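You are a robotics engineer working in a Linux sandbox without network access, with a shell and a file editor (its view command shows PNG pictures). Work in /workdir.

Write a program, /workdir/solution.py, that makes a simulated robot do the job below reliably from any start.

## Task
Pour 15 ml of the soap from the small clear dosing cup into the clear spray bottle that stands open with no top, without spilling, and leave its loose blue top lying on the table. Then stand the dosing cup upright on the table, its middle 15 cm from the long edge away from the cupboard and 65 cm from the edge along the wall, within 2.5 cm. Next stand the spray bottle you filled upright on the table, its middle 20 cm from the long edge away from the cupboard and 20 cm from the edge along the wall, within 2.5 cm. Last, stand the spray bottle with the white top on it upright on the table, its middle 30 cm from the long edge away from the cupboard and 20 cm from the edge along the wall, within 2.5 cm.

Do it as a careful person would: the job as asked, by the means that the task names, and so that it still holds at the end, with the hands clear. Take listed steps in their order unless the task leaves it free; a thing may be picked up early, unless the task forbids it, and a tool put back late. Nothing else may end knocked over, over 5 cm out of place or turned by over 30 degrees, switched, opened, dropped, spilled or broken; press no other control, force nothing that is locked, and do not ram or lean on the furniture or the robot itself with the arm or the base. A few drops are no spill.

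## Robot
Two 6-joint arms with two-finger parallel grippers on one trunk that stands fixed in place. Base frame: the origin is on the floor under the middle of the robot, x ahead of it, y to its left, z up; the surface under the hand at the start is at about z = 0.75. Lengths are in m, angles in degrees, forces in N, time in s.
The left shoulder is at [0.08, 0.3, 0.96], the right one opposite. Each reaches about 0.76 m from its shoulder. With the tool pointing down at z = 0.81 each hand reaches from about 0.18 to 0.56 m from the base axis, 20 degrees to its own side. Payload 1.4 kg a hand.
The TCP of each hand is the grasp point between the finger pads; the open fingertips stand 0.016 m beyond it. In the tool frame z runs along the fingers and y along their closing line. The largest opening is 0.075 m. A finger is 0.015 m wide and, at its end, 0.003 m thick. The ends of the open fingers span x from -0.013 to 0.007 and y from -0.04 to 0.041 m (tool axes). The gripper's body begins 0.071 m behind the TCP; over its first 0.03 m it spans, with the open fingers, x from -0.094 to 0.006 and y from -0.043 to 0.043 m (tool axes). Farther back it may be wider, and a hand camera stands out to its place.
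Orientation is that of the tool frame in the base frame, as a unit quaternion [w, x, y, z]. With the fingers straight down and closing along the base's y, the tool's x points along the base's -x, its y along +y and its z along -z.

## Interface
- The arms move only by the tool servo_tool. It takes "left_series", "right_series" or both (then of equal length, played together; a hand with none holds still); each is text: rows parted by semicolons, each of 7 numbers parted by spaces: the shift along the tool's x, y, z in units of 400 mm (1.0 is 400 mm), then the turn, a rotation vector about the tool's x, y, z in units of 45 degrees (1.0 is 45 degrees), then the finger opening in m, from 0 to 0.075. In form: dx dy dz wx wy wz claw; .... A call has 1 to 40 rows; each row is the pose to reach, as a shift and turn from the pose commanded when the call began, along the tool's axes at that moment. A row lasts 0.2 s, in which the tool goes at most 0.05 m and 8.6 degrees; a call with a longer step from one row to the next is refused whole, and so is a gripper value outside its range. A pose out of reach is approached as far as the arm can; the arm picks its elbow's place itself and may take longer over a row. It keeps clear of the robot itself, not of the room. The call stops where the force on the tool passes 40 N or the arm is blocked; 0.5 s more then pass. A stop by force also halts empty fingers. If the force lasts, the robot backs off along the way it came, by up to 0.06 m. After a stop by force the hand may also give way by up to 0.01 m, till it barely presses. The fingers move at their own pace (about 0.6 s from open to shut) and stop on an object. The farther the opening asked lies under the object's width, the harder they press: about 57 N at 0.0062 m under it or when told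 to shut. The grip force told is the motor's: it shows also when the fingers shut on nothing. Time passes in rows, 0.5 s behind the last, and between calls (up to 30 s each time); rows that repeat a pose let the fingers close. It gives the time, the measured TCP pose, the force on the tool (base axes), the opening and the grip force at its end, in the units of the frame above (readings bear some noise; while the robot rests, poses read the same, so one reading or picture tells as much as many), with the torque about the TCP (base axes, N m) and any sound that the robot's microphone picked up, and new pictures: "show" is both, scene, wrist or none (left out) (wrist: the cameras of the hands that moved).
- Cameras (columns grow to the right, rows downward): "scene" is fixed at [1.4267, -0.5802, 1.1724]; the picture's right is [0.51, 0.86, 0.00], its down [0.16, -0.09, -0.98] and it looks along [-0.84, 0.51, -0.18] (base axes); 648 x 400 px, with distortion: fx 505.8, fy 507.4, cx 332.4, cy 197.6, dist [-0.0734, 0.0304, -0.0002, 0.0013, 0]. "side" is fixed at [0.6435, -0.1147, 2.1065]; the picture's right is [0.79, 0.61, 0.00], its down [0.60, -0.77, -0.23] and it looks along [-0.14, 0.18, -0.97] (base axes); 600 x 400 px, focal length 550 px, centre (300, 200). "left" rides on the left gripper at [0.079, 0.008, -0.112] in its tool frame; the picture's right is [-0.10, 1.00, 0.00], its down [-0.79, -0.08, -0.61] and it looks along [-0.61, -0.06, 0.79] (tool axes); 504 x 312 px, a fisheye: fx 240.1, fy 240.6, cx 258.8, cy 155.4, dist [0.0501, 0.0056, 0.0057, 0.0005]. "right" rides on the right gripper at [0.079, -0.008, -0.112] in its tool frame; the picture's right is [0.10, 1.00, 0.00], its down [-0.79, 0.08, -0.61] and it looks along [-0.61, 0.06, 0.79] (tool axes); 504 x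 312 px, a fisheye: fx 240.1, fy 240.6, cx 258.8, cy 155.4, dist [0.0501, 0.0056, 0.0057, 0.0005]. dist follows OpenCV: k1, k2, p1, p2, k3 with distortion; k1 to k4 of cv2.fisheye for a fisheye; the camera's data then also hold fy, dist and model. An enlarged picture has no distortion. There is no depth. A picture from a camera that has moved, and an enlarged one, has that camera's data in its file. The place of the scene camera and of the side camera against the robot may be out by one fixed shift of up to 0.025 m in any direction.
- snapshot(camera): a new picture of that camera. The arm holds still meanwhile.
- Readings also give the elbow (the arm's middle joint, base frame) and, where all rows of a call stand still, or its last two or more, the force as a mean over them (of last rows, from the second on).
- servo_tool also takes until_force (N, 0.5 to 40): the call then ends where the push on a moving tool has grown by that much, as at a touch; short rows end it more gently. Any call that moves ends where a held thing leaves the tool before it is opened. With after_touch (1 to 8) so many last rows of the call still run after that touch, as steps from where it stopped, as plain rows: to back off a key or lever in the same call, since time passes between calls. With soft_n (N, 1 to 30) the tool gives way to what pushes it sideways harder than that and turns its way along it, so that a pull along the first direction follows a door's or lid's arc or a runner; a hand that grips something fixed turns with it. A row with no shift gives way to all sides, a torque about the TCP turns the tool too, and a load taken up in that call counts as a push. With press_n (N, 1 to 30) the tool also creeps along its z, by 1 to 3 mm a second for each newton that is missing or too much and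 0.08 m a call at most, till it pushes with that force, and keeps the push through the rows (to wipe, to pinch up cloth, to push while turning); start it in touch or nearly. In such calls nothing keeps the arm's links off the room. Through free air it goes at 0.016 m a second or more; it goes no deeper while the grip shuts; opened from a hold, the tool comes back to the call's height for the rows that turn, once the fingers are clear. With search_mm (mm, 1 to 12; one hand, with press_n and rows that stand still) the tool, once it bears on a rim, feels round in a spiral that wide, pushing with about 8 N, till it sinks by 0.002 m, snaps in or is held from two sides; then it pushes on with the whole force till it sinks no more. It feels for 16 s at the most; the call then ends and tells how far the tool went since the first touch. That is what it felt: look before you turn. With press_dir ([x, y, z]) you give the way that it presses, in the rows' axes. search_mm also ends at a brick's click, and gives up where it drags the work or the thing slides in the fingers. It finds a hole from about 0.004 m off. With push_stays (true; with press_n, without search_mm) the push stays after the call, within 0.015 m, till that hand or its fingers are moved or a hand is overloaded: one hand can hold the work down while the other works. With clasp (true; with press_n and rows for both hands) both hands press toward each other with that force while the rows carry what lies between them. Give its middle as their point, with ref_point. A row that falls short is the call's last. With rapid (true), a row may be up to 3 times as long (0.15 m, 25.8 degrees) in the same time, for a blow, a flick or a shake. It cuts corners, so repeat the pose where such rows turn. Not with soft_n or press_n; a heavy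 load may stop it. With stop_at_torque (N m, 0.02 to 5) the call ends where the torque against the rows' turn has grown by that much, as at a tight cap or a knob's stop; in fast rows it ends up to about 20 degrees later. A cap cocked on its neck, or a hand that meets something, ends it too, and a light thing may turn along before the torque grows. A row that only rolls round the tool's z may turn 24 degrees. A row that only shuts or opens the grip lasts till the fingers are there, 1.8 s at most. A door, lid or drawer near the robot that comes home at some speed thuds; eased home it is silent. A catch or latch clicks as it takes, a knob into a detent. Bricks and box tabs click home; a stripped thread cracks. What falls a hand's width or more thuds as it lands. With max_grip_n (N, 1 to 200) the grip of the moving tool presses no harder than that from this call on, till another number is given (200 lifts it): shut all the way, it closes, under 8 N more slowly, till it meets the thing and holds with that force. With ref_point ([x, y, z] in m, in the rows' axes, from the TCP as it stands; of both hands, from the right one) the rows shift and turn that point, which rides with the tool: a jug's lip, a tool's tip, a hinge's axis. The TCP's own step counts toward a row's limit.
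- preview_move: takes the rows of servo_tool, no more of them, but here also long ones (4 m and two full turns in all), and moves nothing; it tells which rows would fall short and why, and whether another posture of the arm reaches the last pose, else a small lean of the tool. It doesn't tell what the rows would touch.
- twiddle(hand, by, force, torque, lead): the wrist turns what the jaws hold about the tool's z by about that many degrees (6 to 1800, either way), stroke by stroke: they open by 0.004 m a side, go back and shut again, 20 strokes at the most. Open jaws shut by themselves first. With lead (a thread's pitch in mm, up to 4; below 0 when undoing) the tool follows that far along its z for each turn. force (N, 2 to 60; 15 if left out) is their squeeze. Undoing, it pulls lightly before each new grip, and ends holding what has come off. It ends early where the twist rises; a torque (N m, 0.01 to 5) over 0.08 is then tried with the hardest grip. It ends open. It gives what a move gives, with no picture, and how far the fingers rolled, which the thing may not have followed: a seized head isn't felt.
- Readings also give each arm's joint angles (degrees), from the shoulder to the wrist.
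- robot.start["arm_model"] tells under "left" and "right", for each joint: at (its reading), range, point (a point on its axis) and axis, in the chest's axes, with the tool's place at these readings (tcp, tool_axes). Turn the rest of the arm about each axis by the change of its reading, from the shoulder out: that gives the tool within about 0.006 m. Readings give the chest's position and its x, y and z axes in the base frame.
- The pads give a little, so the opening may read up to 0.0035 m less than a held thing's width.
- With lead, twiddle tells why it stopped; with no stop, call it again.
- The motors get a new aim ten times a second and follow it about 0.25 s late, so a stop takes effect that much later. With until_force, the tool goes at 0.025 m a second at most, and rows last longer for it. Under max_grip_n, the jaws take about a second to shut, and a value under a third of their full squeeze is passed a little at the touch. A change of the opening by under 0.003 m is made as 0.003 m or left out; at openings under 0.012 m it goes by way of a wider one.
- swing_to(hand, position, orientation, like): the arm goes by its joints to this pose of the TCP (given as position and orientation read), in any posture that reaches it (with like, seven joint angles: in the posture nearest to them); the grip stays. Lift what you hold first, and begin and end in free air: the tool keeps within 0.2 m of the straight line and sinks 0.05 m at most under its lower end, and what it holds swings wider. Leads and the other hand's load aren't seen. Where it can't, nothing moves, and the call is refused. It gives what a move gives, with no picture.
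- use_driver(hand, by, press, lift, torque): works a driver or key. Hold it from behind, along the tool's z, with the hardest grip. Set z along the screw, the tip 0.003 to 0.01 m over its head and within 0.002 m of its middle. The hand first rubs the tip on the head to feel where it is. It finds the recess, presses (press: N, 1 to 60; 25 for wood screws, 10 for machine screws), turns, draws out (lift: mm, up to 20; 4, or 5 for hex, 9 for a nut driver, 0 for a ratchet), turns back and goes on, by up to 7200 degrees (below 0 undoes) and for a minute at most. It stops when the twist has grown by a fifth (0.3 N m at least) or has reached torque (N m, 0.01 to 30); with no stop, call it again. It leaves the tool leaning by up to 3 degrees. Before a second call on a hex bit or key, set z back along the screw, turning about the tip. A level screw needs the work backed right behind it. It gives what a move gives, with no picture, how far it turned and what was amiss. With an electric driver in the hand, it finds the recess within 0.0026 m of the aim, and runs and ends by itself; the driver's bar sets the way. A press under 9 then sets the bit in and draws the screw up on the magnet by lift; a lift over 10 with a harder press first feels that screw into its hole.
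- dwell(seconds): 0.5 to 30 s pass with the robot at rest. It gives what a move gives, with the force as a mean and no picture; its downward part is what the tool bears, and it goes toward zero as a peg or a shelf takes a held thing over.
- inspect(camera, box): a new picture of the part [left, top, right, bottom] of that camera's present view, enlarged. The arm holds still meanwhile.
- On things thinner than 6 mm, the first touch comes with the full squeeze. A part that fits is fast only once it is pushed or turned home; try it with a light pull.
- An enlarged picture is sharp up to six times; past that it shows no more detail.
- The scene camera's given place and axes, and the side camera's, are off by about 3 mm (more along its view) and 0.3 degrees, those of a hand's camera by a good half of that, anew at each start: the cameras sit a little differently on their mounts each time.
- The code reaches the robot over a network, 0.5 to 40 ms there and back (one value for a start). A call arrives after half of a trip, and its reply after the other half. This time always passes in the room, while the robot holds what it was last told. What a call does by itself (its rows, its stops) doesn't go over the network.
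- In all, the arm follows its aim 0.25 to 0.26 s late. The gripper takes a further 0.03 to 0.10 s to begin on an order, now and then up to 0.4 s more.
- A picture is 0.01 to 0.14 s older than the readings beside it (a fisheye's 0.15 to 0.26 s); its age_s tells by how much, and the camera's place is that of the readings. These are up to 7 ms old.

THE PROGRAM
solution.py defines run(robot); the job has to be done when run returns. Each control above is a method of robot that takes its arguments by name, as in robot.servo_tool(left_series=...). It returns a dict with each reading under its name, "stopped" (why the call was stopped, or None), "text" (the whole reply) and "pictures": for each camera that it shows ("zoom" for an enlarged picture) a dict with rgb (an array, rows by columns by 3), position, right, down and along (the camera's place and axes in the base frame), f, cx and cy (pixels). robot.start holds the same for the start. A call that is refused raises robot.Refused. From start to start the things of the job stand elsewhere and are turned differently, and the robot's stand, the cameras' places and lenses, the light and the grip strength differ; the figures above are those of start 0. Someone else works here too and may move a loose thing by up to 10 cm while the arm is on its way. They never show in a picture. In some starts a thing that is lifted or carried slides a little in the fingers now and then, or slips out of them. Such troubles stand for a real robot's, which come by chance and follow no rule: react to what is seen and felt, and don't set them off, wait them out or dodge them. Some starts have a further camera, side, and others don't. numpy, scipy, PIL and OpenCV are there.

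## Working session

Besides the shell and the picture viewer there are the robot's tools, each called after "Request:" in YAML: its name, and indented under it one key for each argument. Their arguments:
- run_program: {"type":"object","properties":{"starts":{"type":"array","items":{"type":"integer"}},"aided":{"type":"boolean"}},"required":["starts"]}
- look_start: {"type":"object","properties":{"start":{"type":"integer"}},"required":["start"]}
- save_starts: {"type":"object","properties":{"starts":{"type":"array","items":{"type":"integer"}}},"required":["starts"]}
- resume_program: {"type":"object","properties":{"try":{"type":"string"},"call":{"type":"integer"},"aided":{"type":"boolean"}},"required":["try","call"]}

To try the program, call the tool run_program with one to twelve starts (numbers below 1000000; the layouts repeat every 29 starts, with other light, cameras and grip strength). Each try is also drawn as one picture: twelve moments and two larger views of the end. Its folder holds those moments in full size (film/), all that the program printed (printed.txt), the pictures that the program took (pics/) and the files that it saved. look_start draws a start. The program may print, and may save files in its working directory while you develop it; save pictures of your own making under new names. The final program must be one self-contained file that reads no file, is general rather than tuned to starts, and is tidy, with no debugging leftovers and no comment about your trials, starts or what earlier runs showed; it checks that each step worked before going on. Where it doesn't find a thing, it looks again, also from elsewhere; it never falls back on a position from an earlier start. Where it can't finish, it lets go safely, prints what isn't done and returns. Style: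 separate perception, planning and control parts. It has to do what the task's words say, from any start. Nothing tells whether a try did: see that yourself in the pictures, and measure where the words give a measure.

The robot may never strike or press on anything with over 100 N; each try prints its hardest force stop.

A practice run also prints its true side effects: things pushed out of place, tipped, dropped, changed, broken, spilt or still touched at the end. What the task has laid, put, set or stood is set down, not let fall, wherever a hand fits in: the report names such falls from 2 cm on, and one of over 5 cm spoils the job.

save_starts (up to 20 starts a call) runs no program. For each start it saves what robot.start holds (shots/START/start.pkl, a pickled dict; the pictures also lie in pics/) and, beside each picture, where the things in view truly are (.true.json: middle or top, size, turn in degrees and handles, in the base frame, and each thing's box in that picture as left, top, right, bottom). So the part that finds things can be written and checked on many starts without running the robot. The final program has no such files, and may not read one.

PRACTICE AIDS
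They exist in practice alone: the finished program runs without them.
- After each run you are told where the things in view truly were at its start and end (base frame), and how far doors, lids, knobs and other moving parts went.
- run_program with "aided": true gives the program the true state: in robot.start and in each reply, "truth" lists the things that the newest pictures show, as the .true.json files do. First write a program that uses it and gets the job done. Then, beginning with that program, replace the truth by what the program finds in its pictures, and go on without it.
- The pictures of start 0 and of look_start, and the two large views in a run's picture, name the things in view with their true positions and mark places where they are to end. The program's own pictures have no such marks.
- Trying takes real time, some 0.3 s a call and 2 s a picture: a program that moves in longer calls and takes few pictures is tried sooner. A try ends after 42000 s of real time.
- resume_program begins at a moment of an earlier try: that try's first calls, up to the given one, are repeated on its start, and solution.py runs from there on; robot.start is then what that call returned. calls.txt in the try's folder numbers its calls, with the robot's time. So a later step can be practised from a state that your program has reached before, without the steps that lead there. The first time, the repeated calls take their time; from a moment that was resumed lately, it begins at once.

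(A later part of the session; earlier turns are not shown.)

```bash
cd /workdir; cat src/3_perception.py
```

```text
# ---------------------------------------------------------------------------------------------------
# Perception
# ---------------------------------------------------------------------------------------------------

SEARCH_AREA = table_grid(0.18 + 0.003 * np.arange(256), -0.55 + 0.003 * np.arange(352))
SEEN, RECOGNISED, CERTAIN = 0.55, 0.65, 0.8  # share of a thing's edges that show
SOAP, WOOD = (-1, 2, -1), (1, 0, -1)  # mixes of red, green and blue in which these stand out
DRIFT = 0.002  # a thing that is no farther off than this needs no search
NO_BLINDS = np.empty((0, 4))

Fit = namedtuple('Fit', 'pose score doubt view')


def camera_pose(picture):
    axes = np.column_stack([picture[k] for k in ('right', 'down', 'along')])
    return pose(picture['position'], rot(rotvec(axes)))


def in_sight(X, eye, blinds):
    """Which of the points no sphere hides from the eye."""
    centres = blinds[:, :3] - eye
    along = unit(X - eye) @ centres.T
    nearest = np.clip(along, 0, norm(X - eye)[:, None])
    hidden = norm(centres) ** 2 + nearest * (nearest - 2 * along) < blinds[:, 3] ** 2
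    return ~hidden[:, norm(centres) > 0.05].any(1)


class View:
    """An undistorted picture, its camera's pose in the room, and spheres that block the sight."""

    def __init__(self, picture, T, blinds=NO_BLINDS):
        self.rgb = np.ascontiguousarray(picture['rgb'], np.uint8)
        self.f, self.centre = picture['f'], np.array([picture['cx'], picture['cy']])
        self.eye, self.axes, self.blinds = T[:3, 3], T[:3, :3], blinds
        self.fields, self.tints = {}, {}

    def project(self, X):
        d = (X - self.eye) @ self.axes
        return self.centre + self.f * d[..., :2] / np.maximum(d[..., 2:], 1e-3)

    def shows(self, X):
        pixels = self.project(X)
        return ((pixels > 1) & (pixels < np.array(self.rgb.shape[1::-1]) - 2)).all(-1)

    def visible(self, X):
        return in_sight(X, self.eye, self.blinds) & self.shows(X)

    def contour(self, shape, T):
        """The part of a thing's contour that is not hidden."""
        X, N = shape.contour(T, self.eye)
        free = self.visible(X)
        return (X[free], N[free]) if free.mean() > 0.2 else (X, N)

    def pixel_size(self, point):
        return max((point - self.eye) @ self.axes[:, 2] / self.f, 1e-4)

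    def sample(self, image, X):
        return cv2.remap(image, self.project(X).astype(np.float32), None, cv2.INTER_LINEAR)

    def tint(self, mix):
        """A mix of the colour channels that does not depend on the brightness."""
        if mix not in self.tints:
            rgb = cv2.GaussianBlur(np.float32(self.rgb), (0, 0), 1)
            self.tints[mix] = rgb @ np.float32(mix) / (rgb.sum(2) + 10)
        return self.tints[mix]

    def edges(self, point):
        """Sharp edges as vectors of doubled angle, up to 1 long, at a scale that suits the point."""
        sigma = round(2 * max(1.0, 0.0003 / self.pixel_size(point))) / 2
        if sigma not in self.fields:
            field = np.zeros(self.rgb.shape[:2], np.complex64)
            for channel in cv2.split(self.rgb):
                image = cv2.GaussianBlur(np.sqrt(np.float32(channel) + 8), (0, 0), 0.9 * sigma)
                field += (cv2.Sobel(image, -1, 1, 0) + 1j * cv2.Sobel(image, -1, 0, 1)) ** 2
            size = np.sqrt(np.abs(field)) + 1e-4
            around = cv2.GaussianBlur(size, (0, 0), 4 * sigma)
            grain = float(np.percentile(size[::3, ::3], 40))
            field *= np.tanh(np.maximum(size - 0.8 * around, 0) / (around + 1.5 * grain)) / size ** 2
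            self.fields[sigma] = np.dstack([field.real, field.imag])
        return self.fields[sigma]

    def edge_directions(self, X, N):
        t = unit(self.project(X + 1e-3 * np.cross(N, X - self.eye)) - self.project(X))
        return np.stack([t[:, 1] ** 2 - t[:, 0] ** 2, -2 * t[:, 0] * t[:, 1]], -1)

    def edge_match(self, X, N, offsets):
        """How well the picture shows each edge point, at each offset along its normal."""
        field = self.sample(self.edges(X.mean(0)), X[:, None] + N[:, None] * offsets[:, None])
        cosine = (unit(field) * self.edge_directions(X, N)[:, None]).sum(2)
        return norm(field) * np.maximum(cosine, 0) ** 4


def scan(view, contour, shifts, blur):
    """How well a contour matches the picture's edges at each shift."""
    X, N = (a[::2] for a in contour)
    middle = X.mean(0)
    field = cv2.GaussianBlur(view.edges(middle), (0, 0), max(blur / view.pixel_size(middle), 0.3))
    seen = view.sample(field, X + shifts.reshape(-1, 1, 3))
    return np.einsum('spk,pk->s', seen, view.edge_directions(X, N)).reshape(shifts.shape[:-1]) / len(X)


def peaks(score, size):
    return zip(*np.nonzero((score == cv2.dilate(score, np.ones((size, size)))) & (score > 0)))


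def refine(view, shape, T, reach, lean):
    """Draw the pose onto the edges within reach; the thing's axis is expected to turn by no more than lean.

    The score is the share of the edges that show, lowered if most of the thing is hidden. The doubt is the
    covariance of a shift and of a turn about the thing's middle.
    """
    axis = T[:3, 2]
    for width in np.geomspace(reach, 0.0004, 12):
        middle = apply(T, shape.middle)
        width = max(width, view.pixel_size(middle))
        offsets = np.linspace(-2.5, 2.5, 31) * width
        X, N = view.contour(shape, T)
        likely = view.edge_match(X, N, offsets) ** 3 * np.exp(-0.5 * (offsets / width) ** 2) + 1e-9
        support = likely.max(1) ** (1 / 3)
        weight = (support / (4 * width)) ** 2
        A = np.hstack([N, np.cross(X - middle, N)])
        evidence = A.T @ (A * weight[:, None])
        pull = 1.3 * A.T @ (weight * (likely @ offsets) / likely.sum(1))
        pull[3:] += np.cross(T[:3, 2], axis) / lean ** 2
        step = np.linalg.solve(evidence + inv(scatter(0.03, lean)), pull)
        T = pose(step[:3]) @ turn_about(middle, step[3:]) @ T
    depth = np.r_[0.015 * (middle - view.eye), 0, 0, 0]
    doubt = inv(evidence + np.eye(6)) + np.outer(depth, depth) + scatter(0.0003, 0.8 * DEG)
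    visible = view.visible(shape.contour(T, view.eye)[0]).mean()
    return Fit(T, np.minimum(support / 0.4, 1).mean() * min(2 * visible, 1), doubt, view)


def lacks_soap(found):
    """From 0 to 1: how little of the soap's colour shows at a vessel's foot."""
    green = found.view.sample(found.view.tint(SOAP), apply(found.pose, revolve([(0.014, 0.002)])))
    return np.interp(np.median(green), [0.015, 0.045], [1, 0])


def best_fit(view, shape, guesses, shifts, lean, likely=0.06):
    """Try each guess at a pose with each shift of a grid, and refine the first guess and the best matches.

    The farther a fit lies from the first guess, measured by the likely distance, the better it has to be.
    """
    starts = [(np.inf, guesses[0])]
    for T in guesses:
        score = scan(view, view.contour(shape, T), shifts, 0.0008)
        starts += [(score[i], pose(shifts[i]) @ T) for i in peaks(score, 5)]
    starts.sort(key=lambda start: -start[0])
    fits = [refine(view, shape, T, DRIFT, lean) for _, T in starts[:7]]
    if shape is CUP and tilt_of(guesses[0]) < 10 * DEG:  # against the light, its soap and shadow look like a cup
        fits = [found._replace(score=found.score - 0.25 * lacks_soap(found)) for found in fits]

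    def merit(found):
        shift, turn = norm(discrepancy(shape, guesses[0], found).reshape(2, 3))
        return found.score + 0.05 * (found is fits[0]) - 0.1 * (shift ** 2 + (turn / 8) ** 2) / likely ** 2

    return max(fits, key=merit)


def shift_grid(a, b, reach, farther=0):
    """Shifts within reach along a and b; along a they may go farther."""
    along_a, along_b = (np.arange(-reach, end + 1e-6, 0.0015) for end in (max(reach, farther), reach))
    return along_a[:, None, None] * a + along_b[:, None] * b


def fit(view, shape, expected, reach, lean):
    """The thing's best pose within reach of the expected one."""
    if reach <= DRIFT:
        return refine(view, shape, expected, reach, lean)
    middle = apply(expected, shape.middle)
    ray, layer = unit(middle - view.eye), 0.05 * norm(middle - view.eye)
    across, layers = unit(np.cross(ray, view.axes[:, 1])), int(min(reach, 0.04) / layer)
    guesses = [pose(ray * depth * layer) @ turn_about(middle, ray * roll * lean) @ expected
               for roll in ((0, -1.5, 1.5) if lean > DEG else (0,))
               for depth in sorted(range(-layers, layers + 1), key=abs)]
    shifts = shift_grid(across, np.cross(ray, across), reach)
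    return best_fit(view, shape, guesses, shifts, lean, min(0.8 * reach + 0.4 * layer, 0.06))


def fit_held(view, shape, before, hand):
    """The fit of a held thing: where it was, unless it fits clearly better slid or turned between the pads."""
    near = refine(view, shape, before, 0.0007, DEG)
    if near.score > CERTAIN:
        return near
    jaws, axis = hand[:3, 1], before[:3, 2]
    guesses = [turn_about(hand[:3, 3], jaws * turn * DEG) @ before for turn in sorted(range(-18, 19, 3), key=abs)]
    far = best_fit(view, shape, guesses, shift_grid(-axis, np.cross(jaws, axis), 0.018, shape.longest_slide), DEG)
    return far if far.score > near.score + 0.12 else near


def likely_places(view, shape):
    """Places on the table where the picture may show the thing standing, the likeliest first."""
    cell, score = 32, np.zeros(SEARCH_AREA.shape[:2])
    for i, j in itertools.product(*(range(0, n, cell) for n in score.shape)):
        part = SEARCH_AREA[i:i + cell, j:j + cell]
        if view.shows(part + shape.middle).any():
            centre = part.mean((0, 1))
            score[i:i + cell, j:j + cell] = scan(view, shape.contour(pose(centre), view.eye), part - centre, 0.001)
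    return [SEARCH_AREA[i] for i in sorted(peaks(score, 15), key=lambda i: -score[i])[:8]]


def discrepancy(shape, expected, found):
    """The shift of a thing's middle and the turn of its axis from where it was expected to its fit."""
    shift = apply(found.pose, shape.middle) - apply(expected, shape.middle)
    return np.r_[shift, rotvec(align(expected, found.pose)[:3, :3])]


def standing(foot, eye):
    """The upright pose on the table that lies on the line of sight to a thing's foot."""
    return pose(eye + (foot - eye) * (TABLE_Z - eye[2]) / (foot[2] - eye[2]))


def soap_amount(view, shape, T):
    """The soap in a vessel that stands at T, read off the far shore of its surface."""
    levels, band = np.arange(-0.002, 0.046, 0.0001), 10
    angles = heading_of(-apply(inv(T), view.eye)) + np.linspace(-55, 55, 45) * DEG
    r = shape.bore_at(levels)[:, None]
    shores = np.dstack([r * np.cos(angles), r * np.sin(angles), levels[:, None] + 0 * angles])
    green = np.median(view.sample(view.tint(SOAP), apply(T, shores)), 1)
    drop = np.convolve(green, np.repeat([-1, 1], band) / band, 'valid')
    return shape.volume_at(levels[drop.argmax() + band] - MENISCUS) if drop.max() > 0.02 else 0.0


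def wood_border(view, grid):
    """For each point of a grid on the table: the length of wood border that faces -x, and +y, there."""
    wood = view.tint(WOOD)
    pixels, borders = view.project(grid), []
    for axis, sign in ((0, 1), (1, -1)):
        tangent, inward = unit(np.gradient(pixels, axis=1 - axis)), sign * np.gradient(pixels, axis=axis)
        inward = 2 * unit(inward - tangent * (inward * tangent).sum(-1, keepdims=True))
        inside, outside = (cv2.remap(wood, np.float32(pixels + d), None, cv2.INTER_LINEAR, borderValue=np.nan)
                           for d in (inward, -inward))
        borders.append(np.nan_to_num(np.tanh((inside - outside) / 0.08)) * norm(grid[0, 1] - grid[0, 0]))
    return np.array(borders)


def find_table(views):
    """The pose of the table's near corner at the wall, with x along the wall, or None."""
    grid = table_grid(np.arange(0.12, 0.9, 0.003), np.arange(-0.4, 0.75, 0.003))

    def best_corner(yaw):
        R = rot(UP * yaw)
        long_edge, wall_edge = np.mean([wood_border(view, grid @ R.T) for view in views], 0)
        long_edge, wall_edge = long_edge.cumsum(1), wall_edge[::-1].cumsum(0)[::-1]
        i = np.unravel_index((long_edge + wall_edge).argmax(), long_edge.shape)
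        return long_edge[i] + wall_edge[i], yaw, min(long_edge[i], wall_edge[i]), pose(R @ grid[i], R)

    yaw = 0
    for steps in (np.arange(-20, 21) * DEG, np.arange(-3, 4) * DEG / 4):
        _, yaw, seen, table = max(map(best_corner, yaw + steps))
    return table if seen > 0.05 else None


def find_clutter(views, table, poses):
    """Points in whatever else is on the table: it stands out from the wood in all views that show it."""
    grid = table_grid(np.arange(0.08, 0.62, 0.01), np.arange(-0.95, -0.06, 0.01)).reshape(-1, 1, 3)
    columns = apply(table, grid + UP * (np.arange(0.01, 0.12, 0.01)[:, None] - TABLE_Z))
    seen = np.array([view.shows(columns) for view in views])
    filled = seen.any(0)
    for view, shown in zip(views, seen):
        green = cv2.GaussianBlur(view.rgb[..., 1], (0, 0), 1)
        wood = cv2.medianBlur(green, int(0.13 / view.pixel_size(columns.mean((0, 1)))) | 1)
        odd = np.uint8((green > 1.8 * wood) & (view.tint(WOOD) < 0.06))
        for shape, T in poses.items():
            cv2.fillConvexPoly(odd, cv2.convexHull(np.int32(view.project(shape.hull(T, 0.005)))), 0)
        filled &= (view.sample(cv2.dilate(odd, np.ones((3, 3))), columns) > 0) | ~shown
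    return columns[np.logical_and.accumulate(filled, 1)]


class Camera:
    """Takes enlarged pictures of given parts of the room. It is fixed, or rides on an arm."""

    def __init__(self, robot, name, arm=None):
        self.robot, self.name, self.arm = robot, name, arm
        self.lens = robot.start['pictures'][name]
        self.size = np.array(self.lens['rgb'].shape[1::-1])
        self.mount = inv(arm.pose if arm else np.eye(4)) @ camera_pose(self.lens)
        self.error, self.lean = (0.005, 3 * DEG) if arm else (0.0015, 0.3 * DEG)  # how far off it shows things

    @property
    def pose(self):
        return self.arm.pose @ self.mount if self.arm else self.mount

    def is_above(self, T):
        return unit(self.pose[:3, 3] - T[:3, 3])[2] > 0.8

    def centred(self, seen, point):
        """A fixed copy of the camera, shifted so that what it has seen lies in line with the point."""
        twin, ray = copy.copy(self), unit(seen - self.pose[:3, 3])
        twin.arm, twin.error, twin.mount = None, 0.0004, pose(np.cross(ray, np.cross(ray, seen - point))) @ self.pose
        return twin

    def pixels(self, X):
        d = apply(inv(self.pose), X)
        angle = np.arctan2(norm(d[:, :2]), d[:, 2])
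        t = angle if self.lens.get('model') == 'fisheye' else np.tan(np.minimum(angle, 1))
        k1, k2 = self.lens.get('dist', (0, 0))[:2]
        radius = self.lens['f'] * t * (1 + k1 * t ** 2 + k2 * t ** 4)
        return unit(d[:, :2]) * radius[:, None] + [self.lens['cx'], self.lens['cy']]

    def enlarge(self, low, high, blinds=NO_BLINDS):
        box = [int(v) for v in (*np.maximum(low, 0), *np.minimum(high, self.size))]
        return View(self.robot.inspect(camera=self.name, box=box)['pictures']['zoom'], self.pose, blinds)

    def look(self, X, blinds=NO_BLINDS):
        """A view that holds these points, or None if their middle lies outside the picture."""
        pixels = self.pixels(X)
        middle = (pixels.min(0) + pixels.max(0)) / 2
        half = np.maximum(np.ptp(pixels, axis=0), self.size.min() / 6) / 2
        inside = ((middle > 0) & (middle < self.size)).all()
        return self.enlarge(middle - half, middle + half, blinds) if inside else None

    def overview(self, zoom):
        """One large view of the table, put together from enlarged parts."""
        size, f = self.size * zoom, self.lens['f'] * zoom
        centre = np.array([self.lens['cx'], self.lens['cy']]) * zoom
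        canvas = np.zeros((size[1], size[0], 3), np.uint8)
        tiles = self.pixels(SEARCH_AREA[::8, ::8].reshape(-1, 3)) * zoom // self.size
        for tile in np.unique(tiles[((tiles >= 0) & (tiles < zoom)).all(1)], axis=0):
            part = self.enlarge(tile * self.size / zoom - 5, (tile + 1) * self.size / zoom + 5)
            M = np.column_stack([np.eye(2) * f / part.f, centre - part.centre * f / part.f])
            cv2.warpAffine(part.rgb, M, size.tolist(), canvas, borderMode=cv2.BORDER_TRANSPARENT)
        return View(dict(rgb=canvas, f=f, cx=centre[0], cy=centre[1]), self.pose)

    def measure(self, shape, expected, reach, lean, blinds):
        """The thing's fit in a new picture, or None if it is hidden or not near the expected pose."""
        eye = self.pose[:3, 3]
        if in_sight(shape.contour(expected, eye)[0], eye, blinds).mean() < 0.3:
            return None
        view = self.look(shape.hull(expected, reach + 0.005), blinds)
        found = view and fit(view, shape, expected, reach, lean)
        return found if found and found.score > SEEN else None

    def search(self, shape, overview, blinds):
        """The thing's fit wherever it stands, or None; its likeliest places get a closer look."""
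        guesses = [fit(overview, shape, pose(place), 0.003, self.lean) for place in likely_places(overview, shape)]
        fits = []
        for guess in sorted(guesses, key=lambda f: -f.score)[:3]:
            found = self.measure(shape, guess.pose, 0.008, self.lean, blinds)
            if found and found.score > RECOGNISED and abs(found.pose[2, 3] - TABLE_Z) < 0.05:
                fits.append(found)
                if found.score > CERTAIN:
                    break
        return max(fits, key=lambda f: f.score, default=None)


class Room:
    """What is known of the table and of the things that stand on it."""

    def __init__(self, robot, arms):
        self.cameras = [Camera(robot, name) for name in ('scene', 'side') if name in robot.start['pictures']]
        self.arms, self.aligned = arms, set()
        self.poses, self.table, self.clutter = {}, None, np.empty((0, 3))

    def place(self, from_long_edge, from_wall):
        return apply(self.table, [from_long_edge, -from_wall, 0])

    def missing(self):
        return [shape for shape in SHAPES if shape not in self.poses]

    def all_poses(self):
        return {**self.poses, **{arm.load: arm.load_pose for arm in self.arms if arm.load}}

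    def onlookers(self, busy=None):
        """The fixed cameras and those of the hands that are not busy."""
        return self.cameras + [arm.camera for arm in self.arms if arm is not busy]

    def blinds(self, shape):
        """Spheres for all that may hide the thing: the arms and the other things."""
        others = [other.spheres(T) for other, T in self.all_poses().items() if other is not shape]
        return np.vstack(others + [arm.spheres for arm in self.arms])

    def measure(self, camera, shape, reach):
        lean = camera.lean if shape in self.poses else 5 * DEG
        return camera.measure(shape, self.all_poses()[shape], reach, lean, self.blinds(shape))

    def locate(self, camera, shape):
        """The fit of a standing thing about its known place, or None."""
        slack = camera.arm.slack(apply(self.poses[shape], shape.middle)) if camera.arm else 0
        return self.measure(camera, shape, 0.01 + slack)

    def sight(self, arm, shape, reach=None):
        """Clues to a hand's pose from its camera's view of a standing thing."""
        found = self.measure(arm.camera, shape, reach) if reach else self.locate(arm.camera, shape)
        return [arm.clue(shape, self.poses[shape], found, hand=-1)] if found else []

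    def track(self, arm, cameras, reach):
        """Clues to the pose of a hand's load from other cameras."""
        return [arm.clue(arm.load, arm.load_pose, found, scatter(camera.error, 1.5 * DEG), hand=1, hold=1)
                for camera in cameras if (found := self.measure(camera, arm.load, reach))]

    def orient(self, arm, shapes):
        """Correct the hand's pose by those of the things that its camera shows. Tells whether there are any."""
        nearest_first = sorted(shapes, key=lambda shape: norm(self.poses[shape][:3, 3] - arm.pose[:3, 3]))
        return any([arm.learn(self.sight(arm, shape)) for shape in nearest_first])

    def survey(self):
        """Find the things and the table afresh, and shift the fixed cameras so that they agree on them."""
        self.poses, views = {}, []
        for camera in self.cameras:
            view = camera.overview(3)
            fits = {shape: camera.search(shape, view, self.blinds(shape)) for shape in SHAPES}
            feet, shift = {shape: found.pose[:3, 3] for shape, found in fits.items() if found}, np.zeros(3)
            if feet and camera not in self.aligned:
                errors = [self.poses[shape][:3, 3] - foot for shape, foot in feet.items() if shape in self.poses]
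                errors = [error for error in errors if norm(error) < 0.06]
                shift = np.median(errors or [UP * (TABLE_Z - foot[2]) for foot in feet.values()], 0)
                camera.mount, view.eye = pose(shift) @ camera.mount, view.eye + shift
                self.aligned.add(camera)
            for shape, foot in feet.items():
                self.poses.setdefault(shape, standing(foot + shift, view.eye))
            views.append(view)
        if self.table is None:
            self.table = find_table(views)

    def search(self, arm):
        """Look for what is still missing with a hand's camera."""
        self.orient(arm, self.poses)
        view = arm.camera.overview(3)
        for shape in self.missing():
            found = arm.camera.search(shape, view, self.blinds(shape))
            if found:
                self.poses[shape] = pose(np.r_[found.pose[:2, 3], TABLE_Z])
        if self.table is None:
            self.table = find_table([view])

    def follow(self, shape, cameras):
        """The pose of a standing thing where it was or round about, or None if no camera shows it."""
        for camera in cameras:
            found = self.measure(camera, shape, 0.01 + 3 * camera.error)
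            if found and found.score > RECOGNISED:
                return standing(found.pose[:3, 3], found.view.eye)
        around = apply(self.poses[shape], revolve([(0.15, 0), (0.15, shape.height)]).reshape(-1, 3))
        for camera in cameras:
            view = camera.look(around)
            found = view and camera.search(shape, view, self.blinds(shape))
            if found and norm(found.pose[:2, 3] - self.poses[shape][:2, 3]) < 0.15:
                return standing(found.pose[:3, 3], found.view.eye)
        return None

    def update(self, busy=None):
        """Look at all that stands again. Tells how far each thing that is in sight has moved."""
        before = dict(self.poses)
        seen = {shape: T for shape in before if (T := self.follow(shape, self.cameras)) is not None}
        self.poses.update(seen)
        for arm in self.arms:
            if arm is not busy and before.keys() - seen.keys() and self.orient(arm, seen):
                for shape in before.keys() - seen.keys():
                    if (T := self.follow(shape, [arm.camera])) is not None:
                        seen[shape] = T if norm(T[:3, 3] - before[shape][:3, 3]) > 0.02 else before[shape]
                self.poses.update(seen)
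        self.clutter = find_clutter([camera.overview(1) for camera in self.cameras], self.table, self.all_poses())
        return {shape: norm(T[:3, 3] - before[shape][:3, 3]) for shape, T in seen.items()}

    def amount_in(self, shape):
        """The soap in a standing vessel, by the cameras that show it best; a flat view counts the most."""
        cameras = [camera for camera in self.onlookers() if not camera.is_above(self.poses[shape])]
        fits = [found for camera in cameras if (found := self.locate(camera, shape))]
        if not fits:
            raise Trouble(f'the level in the {shape.name} is not seen')
        best = max(found.score for found in fits)
        amounts, slopes = np.transpose([(soap_amount(view, shape, T), unit(view.eye - T[:3, 3])[2])
                                        for T, score, _, view in fits if score > best - 0.08])
        return np.average(amounts, weights=(amounts > 0) / slopes ** 2 + 1e-6)

    def height_of(self, arm):
        """How high the arm's load hangs: where the line of sight to its foot passes over its place."""
        T = arm.load_pose
        for camera in self.onlookers(arm):
            found = not camera.is_above(T) and self.measure(camera, arm.load, 0.012)
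            if found:
                eye, ray = found.view.eye, found.pose[:3, 3] - found.view.eye
                return eye[2] + ray[2] * norm(T[:2, 3] - eye[:2]) / norm(ray[:2]) - TABLE_Z
        return T[2, 3] - TABLE_Z
```

```bash
cd /workdir; cat src/4_planning.py src/6_job.py
```

```text
# ---------------------------------------------------------------------------------------------------
# Planning
# ---------------------------------------------------------------------------------------------------

LIP = np.array([CUP.radius, 0.0, CUP.height])  # in the frame of a cup that pours along its x
CURL = 0.006  # soap curls back under the lip by so much
GAP = 0.014  # between the cup's wall and the bottle's rim
EASY = 0.5  # a plan that costs more is worth moving a thing for

Plan = namedtuple('Plan', 'cost choice')
NO_PLAN = Plan(np.inf, None)


def cheapest(plans):
    return min([NO_PLAN, *plans], key=lambda plan: plan.cost)


def chosen(plan, purpose):
    if plan.cost == np.inf:
        raise Trouble(f'there is no clear way to {purpose}')
    return plan.choice


def penalty(margin, comfort):
    """Nothing for a comfortable margin, 1 for none, and infinite beyond."""
    return np.where(margin >= 0, np.maximum(1 - margin / comfort, 0) ** 2, np.inf)


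def strain(arm, way):
    """The cost of a way of the hand for bringing joints near their limits or the elbow near straight."""
    q, model = arm.joints(way), arm.model
    margins = np.minimum((q - model.low) / DEG - [5, 5, 24, 5, 8, 10], (model.high - q) / DEG - [5, 5, 8, 5, 8, 10])
    return penalty(margins.min(-2), np.array([10, 10, 25, 15, 40, 12])).sum(-1)


def opening_for(shape):
    return min(2 * shape.radius + 0.026, MAX_OPENING)


def hand_axes(heading, pitch):
    """The tool's axes with level jaws, pointing along the heading and down by the pitch."""
    return rot(UP * heading) @ rot([0, np.pi / 2 + pitch, 0])


def hold_for(shape, pitch):
    """The thing's pose in the tool frame when it is taken from the side."""
    return inv(pose(UP * shape.grip_height, hand_axes(0, pitch)))


def clearance(shape, hold):
    """How far the open hand stays above the table when the thing that it holds stands there."""
    spheres = carried(inv(hold), hand_spheres(opening_for(shape)))
    return np.min(spheres[:, 2] - spheres[:, 3])


def for_standing(shape, hold):
    """The hold to reckon with in standing a thing.

    If it has slid so far that the hand would meet the table first, it may lean a little and stay just above.
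    """
    holds = {lean: turn_about(hold[:3, 3], [0, lean * DEG, 0]) @ hold for lean in range(-4, 5)}
    lacks = {lean: max(0.003 - clearance(shape, T), 0) for lean, T in holds.items()}
    lean = min(holds, key=lambda lean: lacks[lean] + 0.001 * abs(lean))
    return holds[lean] @ pose(-UP * lacks[lean])


def approach(hand):
    """The way to a grasp: over the table with the thing in the hand camera's view, before it, and at it."""
    heading = heading_of(hand[:3, 2])
    over = np.r_[hand[:2, 3], TABLE_Z + 0.17] - 0.09 * direction(heading)
    return [pose(over, hand_axes(heading, 55 * DEG)), hand @ pose([0, 0, -0.065]), hand]


def lookout(model, turn=4 * DEG, distance=0.26):
    """A pose close to the arm's base and above the things, from which the hand's camera overlooks them."""
    place = np.r_[model.points[0, :2], TABLE_Z + 0.21] + distance * direction(model.inward * turn)
    return pose(place, hand_axes(model.inward * 30 * DEG, 40 * DEG))


def retreat(arm):
    """Waypoints to the arm's lookout: backward from between the things as far as needed, and up."""
    home = lookout(arm.model)
    for distance in (0.05, 0.1) if arm.pose[2, 3] < TABLE_Z + 0.12 else ():
        back = arm.pose @ pose([0, 0, -distance])
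        waypoints = [back, raised(back, TABLE_Z + 0.19), home]
        if np.isfinite(arm.joints(through(waypoints, 0.02, 5 * DEG))).all():
            return waypoints
    return [raised(arm.pose, TABLE_Z + 0.16), home]


class Pour(namedtuple('Pour', 'bottle heading spin')):
    """A way to pour: toward the heading, with the hand turned by spin about the cup's axis."""

    def cup(self, tilt, gap):
        """The cup's pose at a tilt, with its wall the gap above the bottle's rim."""
        slope = np.pi / 2 - tilt - np.arctan2(CUP.radius - CUP.radius_at(0), CUP.height)
        overhang = OPEN_BOTTLE.radius_at(OPEN_BOTTLE.height) + CURL
        height = OPEN_BOTTLE.height + gap + np.clip(overhang * np.tan(slope), 0, CUP.height)
        lip = apply(self.bottle, UP * height) + CURL * direction(self.heading)
        return pose(lip, rot(UP * self.heading) @ rot([0, tilt, 0])) @ pose(-LIP, rot(UP * self.spin))

    def sweep(self, tilts, gaps):
        """The cup's poses from one tilt and gap to another."""
        count = int(np.ptp(tilts) / (6 * DEG)) + 2
        return np.array([self.cup(*stage) for stage in zip(np.linspace(*tilts, count), np.linspace(*gaps, count))])

    @property
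    def lip(self):
        return rot(UP * -self.spin) @ LIP


def brimming_tilt(amount):
    """The tilt at which this amount of soap stands level with the cup's lip."""
    step = 0.0004
    x, z = np.meshgrid(np.arange(-CUP.radius, CUP.radius, step), np.arange(CUP.floor + step / 2, CUP.height, step))
    cells = 2e6 * step ** 2 * np.sqrt(np.maximum(CUP.bore_at(z) ** 2 - x ** 2, 0)).ravel()
    tilts = np.arctan2(CUP.height - z, CUP.bore_at(CUP.height) - x).ravel()
    order = np.argsort(-tilts)
    return np.interp(max(amount, 0.1), cells[order].cumsum(), tilts[order])


def draining_tilt(amount):
    """The tilt that leaves this amount in the cup: thick soap heaps up behind the lip before it runs off."""
    return brimming_tilt(amount) + np.interp(amount, [3, 7, 14], [9, 7, 5.3]) * DEG


class Planner:
    """Weighs the arms' moves among things that stand at the given poses."""

    def __init__(self, room, poses):
        self.room, self.poses = room, poses
        self.things = {shape: shape.spheres(T) for shape, T in poses.items()}

    def supposing(self, shape, place):
        return Planner(self.room, {**self.poses, shape: pose(place)})

    def without(self, shape):
        return Planner(self.room, {other: T for other, T in self.poses.items() if other is not shape})

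    def crowding(self, arm, way, spheres, comfort, target=None):
        """The cost of taking the spheres along the way for coming near the wall, the other hand or a thing."""
        centres, radii = apply(way, spheres[:, :3]).reshape(-1, 3), np.tile(spheres[:, 3], len(way))
        cost = penalty(np.min(-apply(inv(self.room.table), centres)[:, 1] - radii), 0.05)
        obstacles = {**self.things, **{other: other.parked for other in self.room.arms if other is not arm}}
        for obstacle, others in obstacles.items():
            gap = np.min(cdist(centres, others[:, :3]) - others[:, 3] - radii[:, None])
            cost += penalty(gap - 0.002, 0.005 if obstacle is target else comfort)
        clutter = self.room.clutter
        near = ((clutter > centres.min(0) - 0.05) & (clutter < centres.max(0) + 0.05)).all(1)
        return cost + min(penalty(np.min(cdist(centres, clutter[near]) - radii[:, None], initial=1), 0.02), 3)

    def stand(self, arm, shape, place, hold):
        """The hand's pose at a thing that stands at the place, such that it gets there and away."""
        hands = pose(place, rot(UP * np.arange(0, 360, 8)[:, None] * DEG)) @ inv(hold)
        there, spheres, plans = self.supposing(shape, place), hand_spheres(opening_for(shape)), []
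        for hand in hands[strain(arm, hands[:, None]) < np.inf]:
            way = through(approach(hand), 0.02, np.pi)
            slant = 1 - np.cos(heading_of(hand[:3, 2]) - heading_of(place - arm.model.points[0]))
            plans.append(Plan(strain(arm, way) + there.crowding(arm, way, spheres, 0.025, shape) + 0.2 * slant, hand))
        return cheapest(plans)

    def put(self, arm, shape, place, hold):
        cost, hand = self.stand(arm, shape, place, hold)
        return Plan(cost + self.without(shape).crowding(arm, pose([place]), shape.spheres(np.eye(4)), 0.02), hand)

    def route(self, arm, goal):
        """Waypoints for carrying the arm's load to the goal, as direct and as low as the things allow."""
        start, spheres = arm.pose, np.vstack([hand_spheres(arm.width), arm.load.spheres(arm.hold)])
        turn = rotvec(goal[:3, :3] @ start[:3, :3].T)
        middle = pose((start[:3, 3] + goal[:3, 3]) / 2, rot(turn / 2) @ start[:3, :3])
        aside = direction(heading_of(goal[:3, 3] - start[:3, 3]) + np.pi / 2)
        plans = []
        for lift, detour in itertools.product(np.arange(0, 0.19, 0.03), np.arange(-0.15, 0.16, 0.05)):
            level = min(start[2, 3], goal[2, 3]) + lift
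            waypoints = [raised(T, level) for T in (start, pose(aside * detour) @ middle, goal)] + [goal]
            way = through([start, *waypoints], 0.012, 5 * DEG)
            far = np.minimum(norm(way[:, :2, 3] - start[:2, 3]), norm(way[:, :2, 3] - goal[:2, 3])) > 0.03
            cost = min(self.crowding(arm, way, spheres, 0.015), 10) + 4 * lift + abs(detour)
            cost += 2 * self.crowding(arm, way[far], spheres, 0.04) if far.any() else 0
            if np.isfinite(arm.joints(way)).all():
                plans.append(Plan(cost + min(strain(arm, way), 5), waypoints))
        return cheapest(plans)

    def pouring(self, arm, hold, pour, first, last):
        """The cost of one way to pour, from the tilt at which the soap reaches the lip to the last."""
        running = pour.sweep((first, last + 2 * DEG), (GAP, GAP)) @ inv(hold)
        way = np.concatenate([pour.sweep((0, first), (0.03, 0.03)) @ inv(hold), running])
        cost = strain(arm, way) + self.crowding(arm, way, hand_spheres(CUP.width), 0.02, OPEN_BOTTLE)
        cost += self.without(OPEN_BOTTLE).crowding(arm, way, CUP.spheres(hold), 0.02)
        # The wrist's play tips over where its yaw passes the middle, which must not happen over the bottle.
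        return cost + penalty(np.abs(arm.joints(running)[:, 4] - np.pi / 2).min(), 12 * DEG)

    def pour(self, arm, hold, first, last):
        bottle, plans = self.poses[OPEN_BOTTLE], []
        outward, inward = heading_of(bottle[:3, 3] - arm.model.points[0]), arm.model.inward
        for across, spin in itertools.product(range(55, 116, 10), (25, 35, 45)):
            pour = Pour(bottle, outward + inward * across * DEG, -inward * spin * DEG)
            cost = self.pouring(arm, hold, pour, first, last)
            plans.append(Plan(cost + ((across - 85) / 100) ** 2 + ((spin - 37) / 60) ** 2, pour))
        return cheapest(plans)

    def grasp(self, shape, use):
        """The arm and the hand's pose for taking a thing; use tells what a hold will then cost the arm."""
        plans = []
        for arm, pitch in itertools.product(self.room.arms, range(25, 51, 5)):
            hold = hold_for(shape, pitch * DEG)
            cost, hand = self.stand(arm, shape, self.poses[shape][:3, 3], hold)
            cost += penalty(clearance(shape, hold), 0.015) + ((pitch - 39) / 30) ** 2
            if cost < np.inf:
                plans.append(Plan(cost + use(arm, hold), (arm, hand)))
        return cheapest(plans)

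    def carry(self, shape, place):
        return self.grasp(shape, lambda arm, hold: self.put(arm, shape, place, hold).cost)

    def dosing(self, first, last):
        """The grasp of the cup for pouring and for standing it at its goal afterwards."""
        rest, goal = self.without(CUP), self.room.place(*GOALS[CUP])
        return self.grasp(CUP, lambda arm, hold: rest.pour(arm, hold, first, last).cost
                          + min(rest.put(arm, CUP, goal, hold).cost, 2))

    def spots(self, near):
        """Places in the middle of the table where a thing may stand for a while, the nearest first."""
        grid = itertools.product(np.arange(0.08, 0.33, 0.06), np.arange(0.33, 0.72, 0.06))
        return sorted((self.room.place(*where) for where in grid), key=lambda spot: norm(spot - near))

    def rearrangement(self, shapes, step):
        """Which thing to stand where, so that the step (a function of a planner) becomes easy."""
        plans = []
        for shape in shapes:
            for spot in self.spots(self.poses[shape][:3, 3]):
                cost = step(self.supposing(shape, spot)).cost
                if cost < cheapest(plans).cost:
                    plans.append(Plan(cost + self.carry(shape, spot).cost / 3, (shape, spot)))
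                if cheapest(plans).cost < EASY / 2:
                    return cheapest(plans)
        return cheapest(plans)


# ---------------------------------------------------------------------------------------------------
# The job
# ---------------------------------------------------------------------------------------------------

class Job:
    """The task's steps. Each looks at how things stand first, so that it can be taken up again."""

    def __init__(self, robot):
        self.robot, self.handler = robot, Handler(robot)
        self.room, self.surveyed, self.placed = self.handler.room, False, []
        self.fill, self.steepest = 0.0, 0.0  # what the cup held at first, and how far it has been tilted

    def look(self):
        unseen = self.room.poses.keys() - self.room.update().keys()
        if unseen:
            raise Trouble(f'the {unseen.pop().name} is not where it was')

    def prepare(self, step, purpose):
        """Plan a step, after standing a thing elsewhere if the step would be awkward as things are."""
        plan = step(self.handler.planner)
        if plan.cost > EASY:
            loose = [shape for shape in (OPEN_BOTTLE, CUP, CAPPED_BOTTLE) if shape not in self.placed]
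            cost, choice = self.handler.planner.rearrangement(loose, step)
            if cost + EASY / 2 < plan.cost:
                self.carry(*choice, *self.handler.planner.carry(*choice).choice)
                plan = step(self.handler.planner)
        return chosen(plan, purpose)

    def carry(self, shape, place, arm, hand):
        self.handler.take(shape, arm, hand)
        self.handler.put(arm, place)
        self.look()

    def dose(self):
        """Pour till the bottle's level or the cup's shows the dose; the cup is stood at its goal to read them."""
        for _ in range(3):
            seen = self.room.amount_in(CUP)
            self.fill = max(self.fill, seen)
            left = min(self.fill, seen + FILM)
            lack = DOSE - (self.fill - left)
            if lack < 4 and min(lack, DOSE - self.room.amount_in(OPEN_BOTTLE)) < 1.5:
                return
            if seen < 1:
                raise Trouble('no soap is seen in the cup')
            first = brimming_tilt(left)
            last = draining_tilt(self.fill - DOSE) + np.clip(self.steepest - draining_tilt(left), 0, 6 * DEG)
            arm, hand = self.prepare(lambda planner: planner.dosing(first, last), 'pour')
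            self.handler.take(CUP, arm, hand)
            self.steepest = Doser(self.handler, arm).pour(first, last)
            self.handler.put(arm, self.room.place(*GOALS[CUP]))
            self.look()
        raise Trouble('the bottle holds too little')

    def stand(self, shape):
        goal = self.room.place(*GOALS[shape])
        for tolerance in (0.014, 0.014, 0.018):
            if norm(self.room.poses[shape][:3, 3] - goal) < tolerance:
                self.placed.append(shape)
                return
            self.carry(shape, goal, *self.prepare(lambda planner: planner.carry(shape, goal), f'move the {shape.name}'))
        raise Trouble(f'the {shape.name} keeps missing its place')

    def attempt(self, step, *args):
        """Take a step, starting over with a new survey after trouble. Tells whether it got done."""
        for _ in range(6):
            try:
                if not self.surveyed:
                    self.handler.survey()
                    self.surveyed = True
                step(*args)
                return True
            except (Trouble, self.robot.Refused) as trouble:
                print(f'Starting over: {trouble}.')
                self.surveyed = False
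        return False

    def give_up(self):
        for arm in self.handler.arms:
            try:
                self.handler.let_go(arm)
            except (Trouble, self.robot.Refused) as trouble:
                print(f'The {arm.side} hand is not clear: {trouble}.')


def run(robot):
    job = Job(robot)
    steps = [(f'pouring {DOSE:.0f} ml into the open spray bottle', job.dose)]
    steps += [(f'standing the {shape.name} at its place', job.stand, shape) for shape in SHAPES]
    steps += steps[1:]  # things may have been moved meanwhile
    for number, (_, *step) in enumerate(steps):
        if not job.attempt(*step):
            job.give_up()
            print('Not done:', '; '.join(what for what, *_ in steps[number:max(number + 1, 4)]))
            return
    print('Done.')
```

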